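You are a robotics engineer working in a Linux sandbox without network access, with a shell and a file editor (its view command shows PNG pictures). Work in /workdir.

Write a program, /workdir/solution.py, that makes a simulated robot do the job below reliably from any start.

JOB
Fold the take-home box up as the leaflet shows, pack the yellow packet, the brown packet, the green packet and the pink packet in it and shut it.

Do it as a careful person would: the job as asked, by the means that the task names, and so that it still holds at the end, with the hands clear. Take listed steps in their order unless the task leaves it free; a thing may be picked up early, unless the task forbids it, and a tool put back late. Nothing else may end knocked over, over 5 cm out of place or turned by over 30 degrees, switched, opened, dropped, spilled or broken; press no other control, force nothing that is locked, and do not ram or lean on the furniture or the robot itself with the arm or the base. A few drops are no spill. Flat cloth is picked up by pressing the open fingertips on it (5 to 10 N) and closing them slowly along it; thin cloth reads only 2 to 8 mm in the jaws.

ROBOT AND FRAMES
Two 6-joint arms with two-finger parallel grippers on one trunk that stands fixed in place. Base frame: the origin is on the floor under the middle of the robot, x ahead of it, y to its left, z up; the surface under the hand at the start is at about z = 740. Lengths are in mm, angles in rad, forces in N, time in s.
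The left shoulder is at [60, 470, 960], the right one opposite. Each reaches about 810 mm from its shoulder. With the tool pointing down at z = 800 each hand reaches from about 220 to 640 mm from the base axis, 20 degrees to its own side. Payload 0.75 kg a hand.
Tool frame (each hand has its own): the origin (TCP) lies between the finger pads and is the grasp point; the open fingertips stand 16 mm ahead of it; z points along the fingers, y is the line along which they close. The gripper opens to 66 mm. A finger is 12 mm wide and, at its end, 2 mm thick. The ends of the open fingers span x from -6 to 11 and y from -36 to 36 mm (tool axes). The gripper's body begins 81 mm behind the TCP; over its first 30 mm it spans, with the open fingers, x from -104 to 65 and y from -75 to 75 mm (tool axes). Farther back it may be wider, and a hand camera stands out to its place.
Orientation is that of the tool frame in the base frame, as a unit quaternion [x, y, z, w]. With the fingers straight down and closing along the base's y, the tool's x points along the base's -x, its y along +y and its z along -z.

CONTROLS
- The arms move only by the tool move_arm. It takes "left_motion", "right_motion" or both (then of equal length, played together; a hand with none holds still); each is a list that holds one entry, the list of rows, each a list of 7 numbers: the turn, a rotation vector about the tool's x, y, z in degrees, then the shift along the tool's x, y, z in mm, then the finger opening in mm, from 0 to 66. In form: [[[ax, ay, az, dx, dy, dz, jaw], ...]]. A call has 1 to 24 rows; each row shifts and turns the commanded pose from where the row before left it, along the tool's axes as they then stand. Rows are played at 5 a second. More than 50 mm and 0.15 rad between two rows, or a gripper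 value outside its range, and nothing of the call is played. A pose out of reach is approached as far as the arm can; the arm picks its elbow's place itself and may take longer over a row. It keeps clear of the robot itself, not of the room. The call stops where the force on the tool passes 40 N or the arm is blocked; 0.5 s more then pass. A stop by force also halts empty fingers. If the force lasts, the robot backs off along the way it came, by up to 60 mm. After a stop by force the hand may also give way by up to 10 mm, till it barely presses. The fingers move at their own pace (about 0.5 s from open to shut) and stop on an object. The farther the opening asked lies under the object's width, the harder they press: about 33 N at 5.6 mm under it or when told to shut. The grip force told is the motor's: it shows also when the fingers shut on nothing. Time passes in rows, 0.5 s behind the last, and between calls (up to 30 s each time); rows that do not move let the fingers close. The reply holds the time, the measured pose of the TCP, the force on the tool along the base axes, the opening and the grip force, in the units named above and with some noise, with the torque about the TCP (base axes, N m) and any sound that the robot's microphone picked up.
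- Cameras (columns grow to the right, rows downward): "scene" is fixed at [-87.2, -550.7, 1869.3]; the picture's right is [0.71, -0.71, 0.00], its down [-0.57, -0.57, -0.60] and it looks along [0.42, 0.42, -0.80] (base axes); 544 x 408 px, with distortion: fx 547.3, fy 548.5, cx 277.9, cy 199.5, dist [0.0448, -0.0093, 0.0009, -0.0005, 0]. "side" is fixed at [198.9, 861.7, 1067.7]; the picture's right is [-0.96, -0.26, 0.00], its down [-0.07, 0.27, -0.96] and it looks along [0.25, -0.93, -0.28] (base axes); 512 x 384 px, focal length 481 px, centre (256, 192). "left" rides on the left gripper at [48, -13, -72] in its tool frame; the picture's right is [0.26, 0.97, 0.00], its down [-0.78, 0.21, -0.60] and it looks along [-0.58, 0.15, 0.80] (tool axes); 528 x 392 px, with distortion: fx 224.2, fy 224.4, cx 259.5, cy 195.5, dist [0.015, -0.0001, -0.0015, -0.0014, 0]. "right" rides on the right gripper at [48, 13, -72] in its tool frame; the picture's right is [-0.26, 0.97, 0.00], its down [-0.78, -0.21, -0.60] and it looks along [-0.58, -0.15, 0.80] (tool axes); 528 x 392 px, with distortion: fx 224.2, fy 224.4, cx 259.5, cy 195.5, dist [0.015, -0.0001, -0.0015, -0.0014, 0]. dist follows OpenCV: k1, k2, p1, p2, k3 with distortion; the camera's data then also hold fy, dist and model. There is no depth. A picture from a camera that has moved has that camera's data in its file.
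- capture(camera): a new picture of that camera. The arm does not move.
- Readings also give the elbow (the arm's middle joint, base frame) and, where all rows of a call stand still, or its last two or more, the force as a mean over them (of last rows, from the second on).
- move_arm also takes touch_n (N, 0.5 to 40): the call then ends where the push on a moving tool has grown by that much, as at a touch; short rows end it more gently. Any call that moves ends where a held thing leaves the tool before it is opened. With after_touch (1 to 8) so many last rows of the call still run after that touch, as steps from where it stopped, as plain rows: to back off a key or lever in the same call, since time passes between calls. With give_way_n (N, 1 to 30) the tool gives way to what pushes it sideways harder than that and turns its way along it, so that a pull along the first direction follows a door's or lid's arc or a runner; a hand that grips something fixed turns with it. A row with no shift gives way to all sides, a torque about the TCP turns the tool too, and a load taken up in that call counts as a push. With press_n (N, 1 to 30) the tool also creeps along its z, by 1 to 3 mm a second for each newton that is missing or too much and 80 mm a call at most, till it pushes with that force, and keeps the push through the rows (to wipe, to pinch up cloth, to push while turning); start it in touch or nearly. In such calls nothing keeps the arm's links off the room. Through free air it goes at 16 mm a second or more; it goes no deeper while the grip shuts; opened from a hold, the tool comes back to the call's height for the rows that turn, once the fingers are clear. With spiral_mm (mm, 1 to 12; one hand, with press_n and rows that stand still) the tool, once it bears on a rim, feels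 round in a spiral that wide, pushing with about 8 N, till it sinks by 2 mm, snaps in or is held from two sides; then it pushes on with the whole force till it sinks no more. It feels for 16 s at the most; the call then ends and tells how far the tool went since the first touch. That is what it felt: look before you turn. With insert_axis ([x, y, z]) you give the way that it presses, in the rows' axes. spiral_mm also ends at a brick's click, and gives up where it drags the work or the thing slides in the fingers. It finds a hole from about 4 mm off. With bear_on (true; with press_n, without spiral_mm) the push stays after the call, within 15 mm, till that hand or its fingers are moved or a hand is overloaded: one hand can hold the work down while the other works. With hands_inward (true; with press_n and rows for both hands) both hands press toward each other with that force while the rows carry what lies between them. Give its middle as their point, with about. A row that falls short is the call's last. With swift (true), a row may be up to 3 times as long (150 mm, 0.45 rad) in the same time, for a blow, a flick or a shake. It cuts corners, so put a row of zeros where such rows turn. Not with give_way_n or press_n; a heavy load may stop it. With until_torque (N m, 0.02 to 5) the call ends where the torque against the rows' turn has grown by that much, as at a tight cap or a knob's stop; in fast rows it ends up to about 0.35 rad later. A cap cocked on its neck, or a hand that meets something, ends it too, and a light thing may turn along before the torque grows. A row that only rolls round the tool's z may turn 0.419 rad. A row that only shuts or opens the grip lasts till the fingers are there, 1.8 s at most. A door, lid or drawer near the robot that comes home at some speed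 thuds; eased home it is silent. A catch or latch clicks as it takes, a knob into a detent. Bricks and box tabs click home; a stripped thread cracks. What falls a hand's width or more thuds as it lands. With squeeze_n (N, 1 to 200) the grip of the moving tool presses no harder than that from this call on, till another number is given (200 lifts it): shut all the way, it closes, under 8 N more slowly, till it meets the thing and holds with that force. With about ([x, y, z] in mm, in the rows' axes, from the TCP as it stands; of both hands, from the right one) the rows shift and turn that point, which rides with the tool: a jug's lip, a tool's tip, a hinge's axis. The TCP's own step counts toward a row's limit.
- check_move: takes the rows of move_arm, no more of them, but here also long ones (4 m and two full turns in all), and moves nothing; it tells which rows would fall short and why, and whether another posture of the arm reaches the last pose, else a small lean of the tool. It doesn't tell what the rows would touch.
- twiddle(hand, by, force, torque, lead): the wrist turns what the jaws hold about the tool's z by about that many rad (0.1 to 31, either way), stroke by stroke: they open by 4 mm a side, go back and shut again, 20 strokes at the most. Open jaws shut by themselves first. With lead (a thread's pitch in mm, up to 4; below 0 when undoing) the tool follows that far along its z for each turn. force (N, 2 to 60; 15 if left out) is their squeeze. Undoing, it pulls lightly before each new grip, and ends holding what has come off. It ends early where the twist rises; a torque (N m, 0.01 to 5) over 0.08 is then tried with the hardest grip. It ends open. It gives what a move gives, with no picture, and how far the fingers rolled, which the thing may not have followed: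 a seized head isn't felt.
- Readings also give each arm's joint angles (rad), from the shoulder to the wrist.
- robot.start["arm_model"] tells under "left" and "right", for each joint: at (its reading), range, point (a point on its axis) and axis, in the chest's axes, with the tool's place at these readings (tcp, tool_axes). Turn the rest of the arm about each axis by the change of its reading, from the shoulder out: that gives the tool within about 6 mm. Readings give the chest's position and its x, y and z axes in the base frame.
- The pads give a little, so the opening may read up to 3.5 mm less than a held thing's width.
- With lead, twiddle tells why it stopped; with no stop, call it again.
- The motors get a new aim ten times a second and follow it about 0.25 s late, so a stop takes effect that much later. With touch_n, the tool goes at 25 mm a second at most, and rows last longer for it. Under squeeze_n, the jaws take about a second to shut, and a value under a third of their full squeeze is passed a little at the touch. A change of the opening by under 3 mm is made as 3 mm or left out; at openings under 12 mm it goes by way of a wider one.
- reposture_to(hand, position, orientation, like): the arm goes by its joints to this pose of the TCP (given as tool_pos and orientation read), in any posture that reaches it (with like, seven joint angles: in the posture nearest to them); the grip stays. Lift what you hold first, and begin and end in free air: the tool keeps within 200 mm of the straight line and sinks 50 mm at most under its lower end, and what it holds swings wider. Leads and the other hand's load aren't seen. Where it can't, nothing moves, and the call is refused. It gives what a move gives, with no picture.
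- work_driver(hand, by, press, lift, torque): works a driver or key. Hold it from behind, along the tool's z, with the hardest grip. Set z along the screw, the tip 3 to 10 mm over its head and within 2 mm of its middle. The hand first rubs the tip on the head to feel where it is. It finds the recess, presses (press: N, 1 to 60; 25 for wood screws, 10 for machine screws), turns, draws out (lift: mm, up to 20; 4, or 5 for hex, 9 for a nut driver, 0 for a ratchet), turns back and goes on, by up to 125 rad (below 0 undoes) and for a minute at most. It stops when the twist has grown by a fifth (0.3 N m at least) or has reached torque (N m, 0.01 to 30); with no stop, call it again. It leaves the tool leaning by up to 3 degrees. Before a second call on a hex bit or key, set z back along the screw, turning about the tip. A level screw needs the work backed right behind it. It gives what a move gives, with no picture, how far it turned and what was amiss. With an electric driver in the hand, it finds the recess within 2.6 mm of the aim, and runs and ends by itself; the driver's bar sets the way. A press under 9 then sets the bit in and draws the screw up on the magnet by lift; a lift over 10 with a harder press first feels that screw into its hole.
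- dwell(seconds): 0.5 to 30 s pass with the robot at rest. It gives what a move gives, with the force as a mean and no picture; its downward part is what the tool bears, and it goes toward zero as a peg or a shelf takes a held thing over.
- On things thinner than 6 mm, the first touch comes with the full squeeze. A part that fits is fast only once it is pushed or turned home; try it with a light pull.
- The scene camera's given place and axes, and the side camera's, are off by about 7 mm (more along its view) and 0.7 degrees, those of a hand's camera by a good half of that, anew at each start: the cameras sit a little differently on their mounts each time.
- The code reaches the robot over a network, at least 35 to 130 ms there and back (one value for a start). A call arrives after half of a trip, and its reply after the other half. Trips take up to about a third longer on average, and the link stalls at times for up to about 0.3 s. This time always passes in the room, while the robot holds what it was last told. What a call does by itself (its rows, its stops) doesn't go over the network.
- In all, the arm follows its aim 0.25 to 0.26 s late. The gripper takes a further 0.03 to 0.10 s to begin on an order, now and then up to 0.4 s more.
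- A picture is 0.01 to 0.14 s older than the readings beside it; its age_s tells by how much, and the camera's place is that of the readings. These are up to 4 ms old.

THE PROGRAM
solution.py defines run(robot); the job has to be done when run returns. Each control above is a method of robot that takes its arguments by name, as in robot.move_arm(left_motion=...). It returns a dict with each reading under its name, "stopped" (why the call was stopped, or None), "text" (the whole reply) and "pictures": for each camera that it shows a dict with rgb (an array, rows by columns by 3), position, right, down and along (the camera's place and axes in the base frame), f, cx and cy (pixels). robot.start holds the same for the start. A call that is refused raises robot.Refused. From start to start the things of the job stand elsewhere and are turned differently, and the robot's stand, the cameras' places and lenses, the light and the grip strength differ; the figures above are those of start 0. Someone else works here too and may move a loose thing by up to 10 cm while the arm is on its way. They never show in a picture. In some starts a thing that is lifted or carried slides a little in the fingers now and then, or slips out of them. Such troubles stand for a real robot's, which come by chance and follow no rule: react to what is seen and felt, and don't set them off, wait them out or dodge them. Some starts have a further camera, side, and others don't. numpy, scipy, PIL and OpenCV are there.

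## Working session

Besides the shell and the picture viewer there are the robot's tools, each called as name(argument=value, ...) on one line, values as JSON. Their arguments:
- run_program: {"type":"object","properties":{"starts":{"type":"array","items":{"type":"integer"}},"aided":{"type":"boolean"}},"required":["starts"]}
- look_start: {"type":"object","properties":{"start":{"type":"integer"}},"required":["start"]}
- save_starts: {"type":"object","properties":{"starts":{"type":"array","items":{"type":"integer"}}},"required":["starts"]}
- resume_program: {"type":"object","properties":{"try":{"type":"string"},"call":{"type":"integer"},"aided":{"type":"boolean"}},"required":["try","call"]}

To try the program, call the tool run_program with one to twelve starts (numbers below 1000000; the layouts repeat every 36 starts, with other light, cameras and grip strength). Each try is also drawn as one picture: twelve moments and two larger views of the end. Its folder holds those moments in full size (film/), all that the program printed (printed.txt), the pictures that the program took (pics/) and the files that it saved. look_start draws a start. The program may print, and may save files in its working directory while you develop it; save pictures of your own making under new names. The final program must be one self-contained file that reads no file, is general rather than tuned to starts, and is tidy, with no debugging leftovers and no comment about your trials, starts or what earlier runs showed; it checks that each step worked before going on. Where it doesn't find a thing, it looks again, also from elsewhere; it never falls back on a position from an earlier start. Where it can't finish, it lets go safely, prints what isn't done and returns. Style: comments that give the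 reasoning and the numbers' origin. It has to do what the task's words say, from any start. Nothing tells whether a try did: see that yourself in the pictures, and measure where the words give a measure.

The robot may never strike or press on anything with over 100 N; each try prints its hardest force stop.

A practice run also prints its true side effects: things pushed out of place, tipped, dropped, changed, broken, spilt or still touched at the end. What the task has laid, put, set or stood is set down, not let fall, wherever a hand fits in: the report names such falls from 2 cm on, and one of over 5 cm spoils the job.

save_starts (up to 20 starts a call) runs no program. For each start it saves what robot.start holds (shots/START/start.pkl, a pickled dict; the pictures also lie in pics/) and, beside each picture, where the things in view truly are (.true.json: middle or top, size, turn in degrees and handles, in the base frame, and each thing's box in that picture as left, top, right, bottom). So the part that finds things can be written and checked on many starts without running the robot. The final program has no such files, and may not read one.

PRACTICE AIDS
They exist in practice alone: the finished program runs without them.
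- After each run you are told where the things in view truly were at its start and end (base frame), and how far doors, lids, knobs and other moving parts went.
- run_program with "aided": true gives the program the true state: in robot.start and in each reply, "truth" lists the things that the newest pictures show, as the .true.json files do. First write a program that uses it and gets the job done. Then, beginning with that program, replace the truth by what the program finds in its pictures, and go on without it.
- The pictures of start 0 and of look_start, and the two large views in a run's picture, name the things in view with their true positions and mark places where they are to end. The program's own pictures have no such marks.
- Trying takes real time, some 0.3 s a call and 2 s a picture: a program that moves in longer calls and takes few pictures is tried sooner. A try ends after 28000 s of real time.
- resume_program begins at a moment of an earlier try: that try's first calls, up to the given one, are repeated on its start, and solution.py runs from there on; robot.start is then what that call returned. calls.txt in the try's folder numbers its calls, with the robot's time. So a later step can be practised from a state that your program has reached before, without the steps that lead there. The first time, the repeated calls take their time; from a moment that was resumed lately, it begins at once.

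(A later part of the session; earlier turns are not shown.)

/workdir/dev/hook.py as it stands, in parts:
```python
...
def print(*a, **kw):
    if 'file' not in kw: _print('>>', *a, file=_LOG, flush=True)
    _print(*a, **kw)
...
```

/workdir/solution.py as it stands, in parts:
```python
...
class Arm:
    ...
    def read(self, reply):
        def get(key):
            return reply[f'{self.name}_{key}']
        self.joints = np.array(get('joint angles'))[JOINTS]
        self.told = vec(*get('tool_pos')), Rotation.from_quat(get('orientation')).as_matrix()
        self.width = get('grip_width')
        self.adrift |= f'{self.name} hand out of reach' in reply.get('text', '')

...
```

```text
start 7302: the program ran to its end; ended at 1080 s after 647 calls; force stops 0; side effects: none; picture: runs/111_start7302/film.png
truly, at the start (base frame, mm): take-home box middle [422.0, 157.0, 741.0], turned 19.0 degrees; packet middle [336.0, -171.0, 752.0], turned -131.0 degrees; take-home box inside top [422.0, 159.0, 743.0], turned 19.0 degrees; packet middle [423.0, -124.0, 752.0], turned -90.0 degrees; packet middle [494.0, -119.0, 752.0], turned -100.0 degrees; packet middle [667.0, -120.0, 752.0], turned 46.0 degrees; take-home box left side middle [315.0, 121.0, 741.0], turned to 0.0 degrees (shut 90.0, open 0.0); take-home box left front ear middle [351.0, 17.0, 741.0], turned to -0.0 degrees (shut 90.0, open 0.0); take-home box left back ear middle [281.0, 223.0, 741.0], turned to 0.0 degrees (shut 90.0, open 0.0); take-home box front wall middle [457.0, 55.0, 741.0], turned to -0.0 degrees (shut 90.0, open 0.0); take-home box wall top middle [465.0, 31.0, 741.0], turned to -0.0 degrees (shut 90.0, open 0.0); take-home box back wall middle [387.0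, 260.0, 741.0], turned to -0.0 degrees (shut 90.0, open 0.0); take-home box inner wall middle [473.0, 8.0, 741.0], turned to 0.0 degrees (shut 90.0, open 0.0); take-home box right side middle [529.0, 194.0, 741.0], turned to 0.0 degrees (shut 90.0, open 0.0); take-home box right front ear middle [565.0, 89.0, 741.0], turned to -0.0 degrees (shut 90.0, open 0.0); take-home box left lid wing middle [255.0, 327.0, 741.0], turned to 0.0 degrees (shut 90.0, open 0.0)
truly, at the end (base frame, mm): take-home box middle [400.0, -84.0, 741.0], turned -1.0 degrees; packet middle [461.0, -80.0, 755.0], turned 91.0 degrees; take-home box inside top [400.0, -82.0, 743.0], turned -1.0 degrees; packet middle [422.0, -76.0, 755.0], turned 90.0 degrees; packet middle [389.0, -81.0, 755.0], turned 91.0 degrees; packet middle [344.0, -81.0, 755.0], turned 90.0 degrees; take-home box wall top middle [399.0, -168.0, 785.0], turned to 90.0 degrees (shut 90.0, open 0.0); take-home box front wall middle [399.0, -171.0, 763.0], turned to 89.3 degrees (shut 90.0, open 0.0); take-home box inner wall middle [399.0, -164.0, 763.0], turned to 89.2 degrees (shut 90.0, open 0.0); take-home box right front ear middle [463.0, -168.0, 763.0], turned to 89.6 degrees (shut 90.0, open 0.0); take-home box lid flap middle [399.0, -159.0, 761.0], turned to 84.3 degrees (shut 90.0, open 0.0); take-home box left front ear middle [334.0, -167.0, 763.0], turned to 89.5 degrees (shut 90.0, open 0.0); take-home box lid middle [400.0, -77.0, 781.0], turned to 95.1 degrees (shut 90.0, open 0.0); take-home box right side middle [491.0, -85.0, 763.0], turned to 90.5 degrees (shut 90.0, open 0.0); take-home box right lid wing middle [486.0, -80.0, 765.0], turned to 94.6 degrees (shut 90.0, open 0.0); take-home box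 left side middle [308.0, -83.0, 763.0], turned to 89.6 degrees (shut 90.0, open 0.0)
truly, parts that move: take-home box left side turns from 90 (shut) to 0 (open) degrees: 0 at the start, 0 to 158.7 on the way, 89.6 at the end; take-home box left front ear turns from 90 (shut) to 0 (open) degrees: -0 at the start, -71.8 to 150 on the way, 89.5 at the end; take-home box left back ear turns from 90 (shut) to 0 (open) degrees: 0 at the start, -71.7 to 149.3 on the way, 89.4 at the end; take-home box front wall turns from 90 (shut) to 0 (open) degrees: -0 at the start, -0.1 to 90.7 on the way, 89.3 at the end; take-home box wall top turns from 90 (shut) to 0 (open) degrees: -0 at the start, -0 to 98.2 on the way, 90 at the end; take-home box back wall turns from 90 (shut) to 0 (open) degrees: -0 at the start, -0.9 to 90.6 on the way, 87.2 at the end; take-home box inner wall turns from 90 (shut) to 0 (open) degrees: 0 at the start, 0 to 108.5 on the way, 89.2 at the end; take-home box right side turns from 90 (shut) to 0 (open) degrees: 0 at the start, 0 to 160.5 on the way, 90.5 at the end
Trouble when trying to pack the pink packet: stopped in row 4 (right hand): the held thing left the tool; the commanded pose is now the measured one
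The box is folded, packed and shut.
```

```bash
cd /workdir && cmp solution.py good_110.py && echo same && python3 -c "import ast;ast.parse(open('solution.py').read());print('parses')" && wc -l solution.py
```

```text
same
parses
2579 solution.py
```

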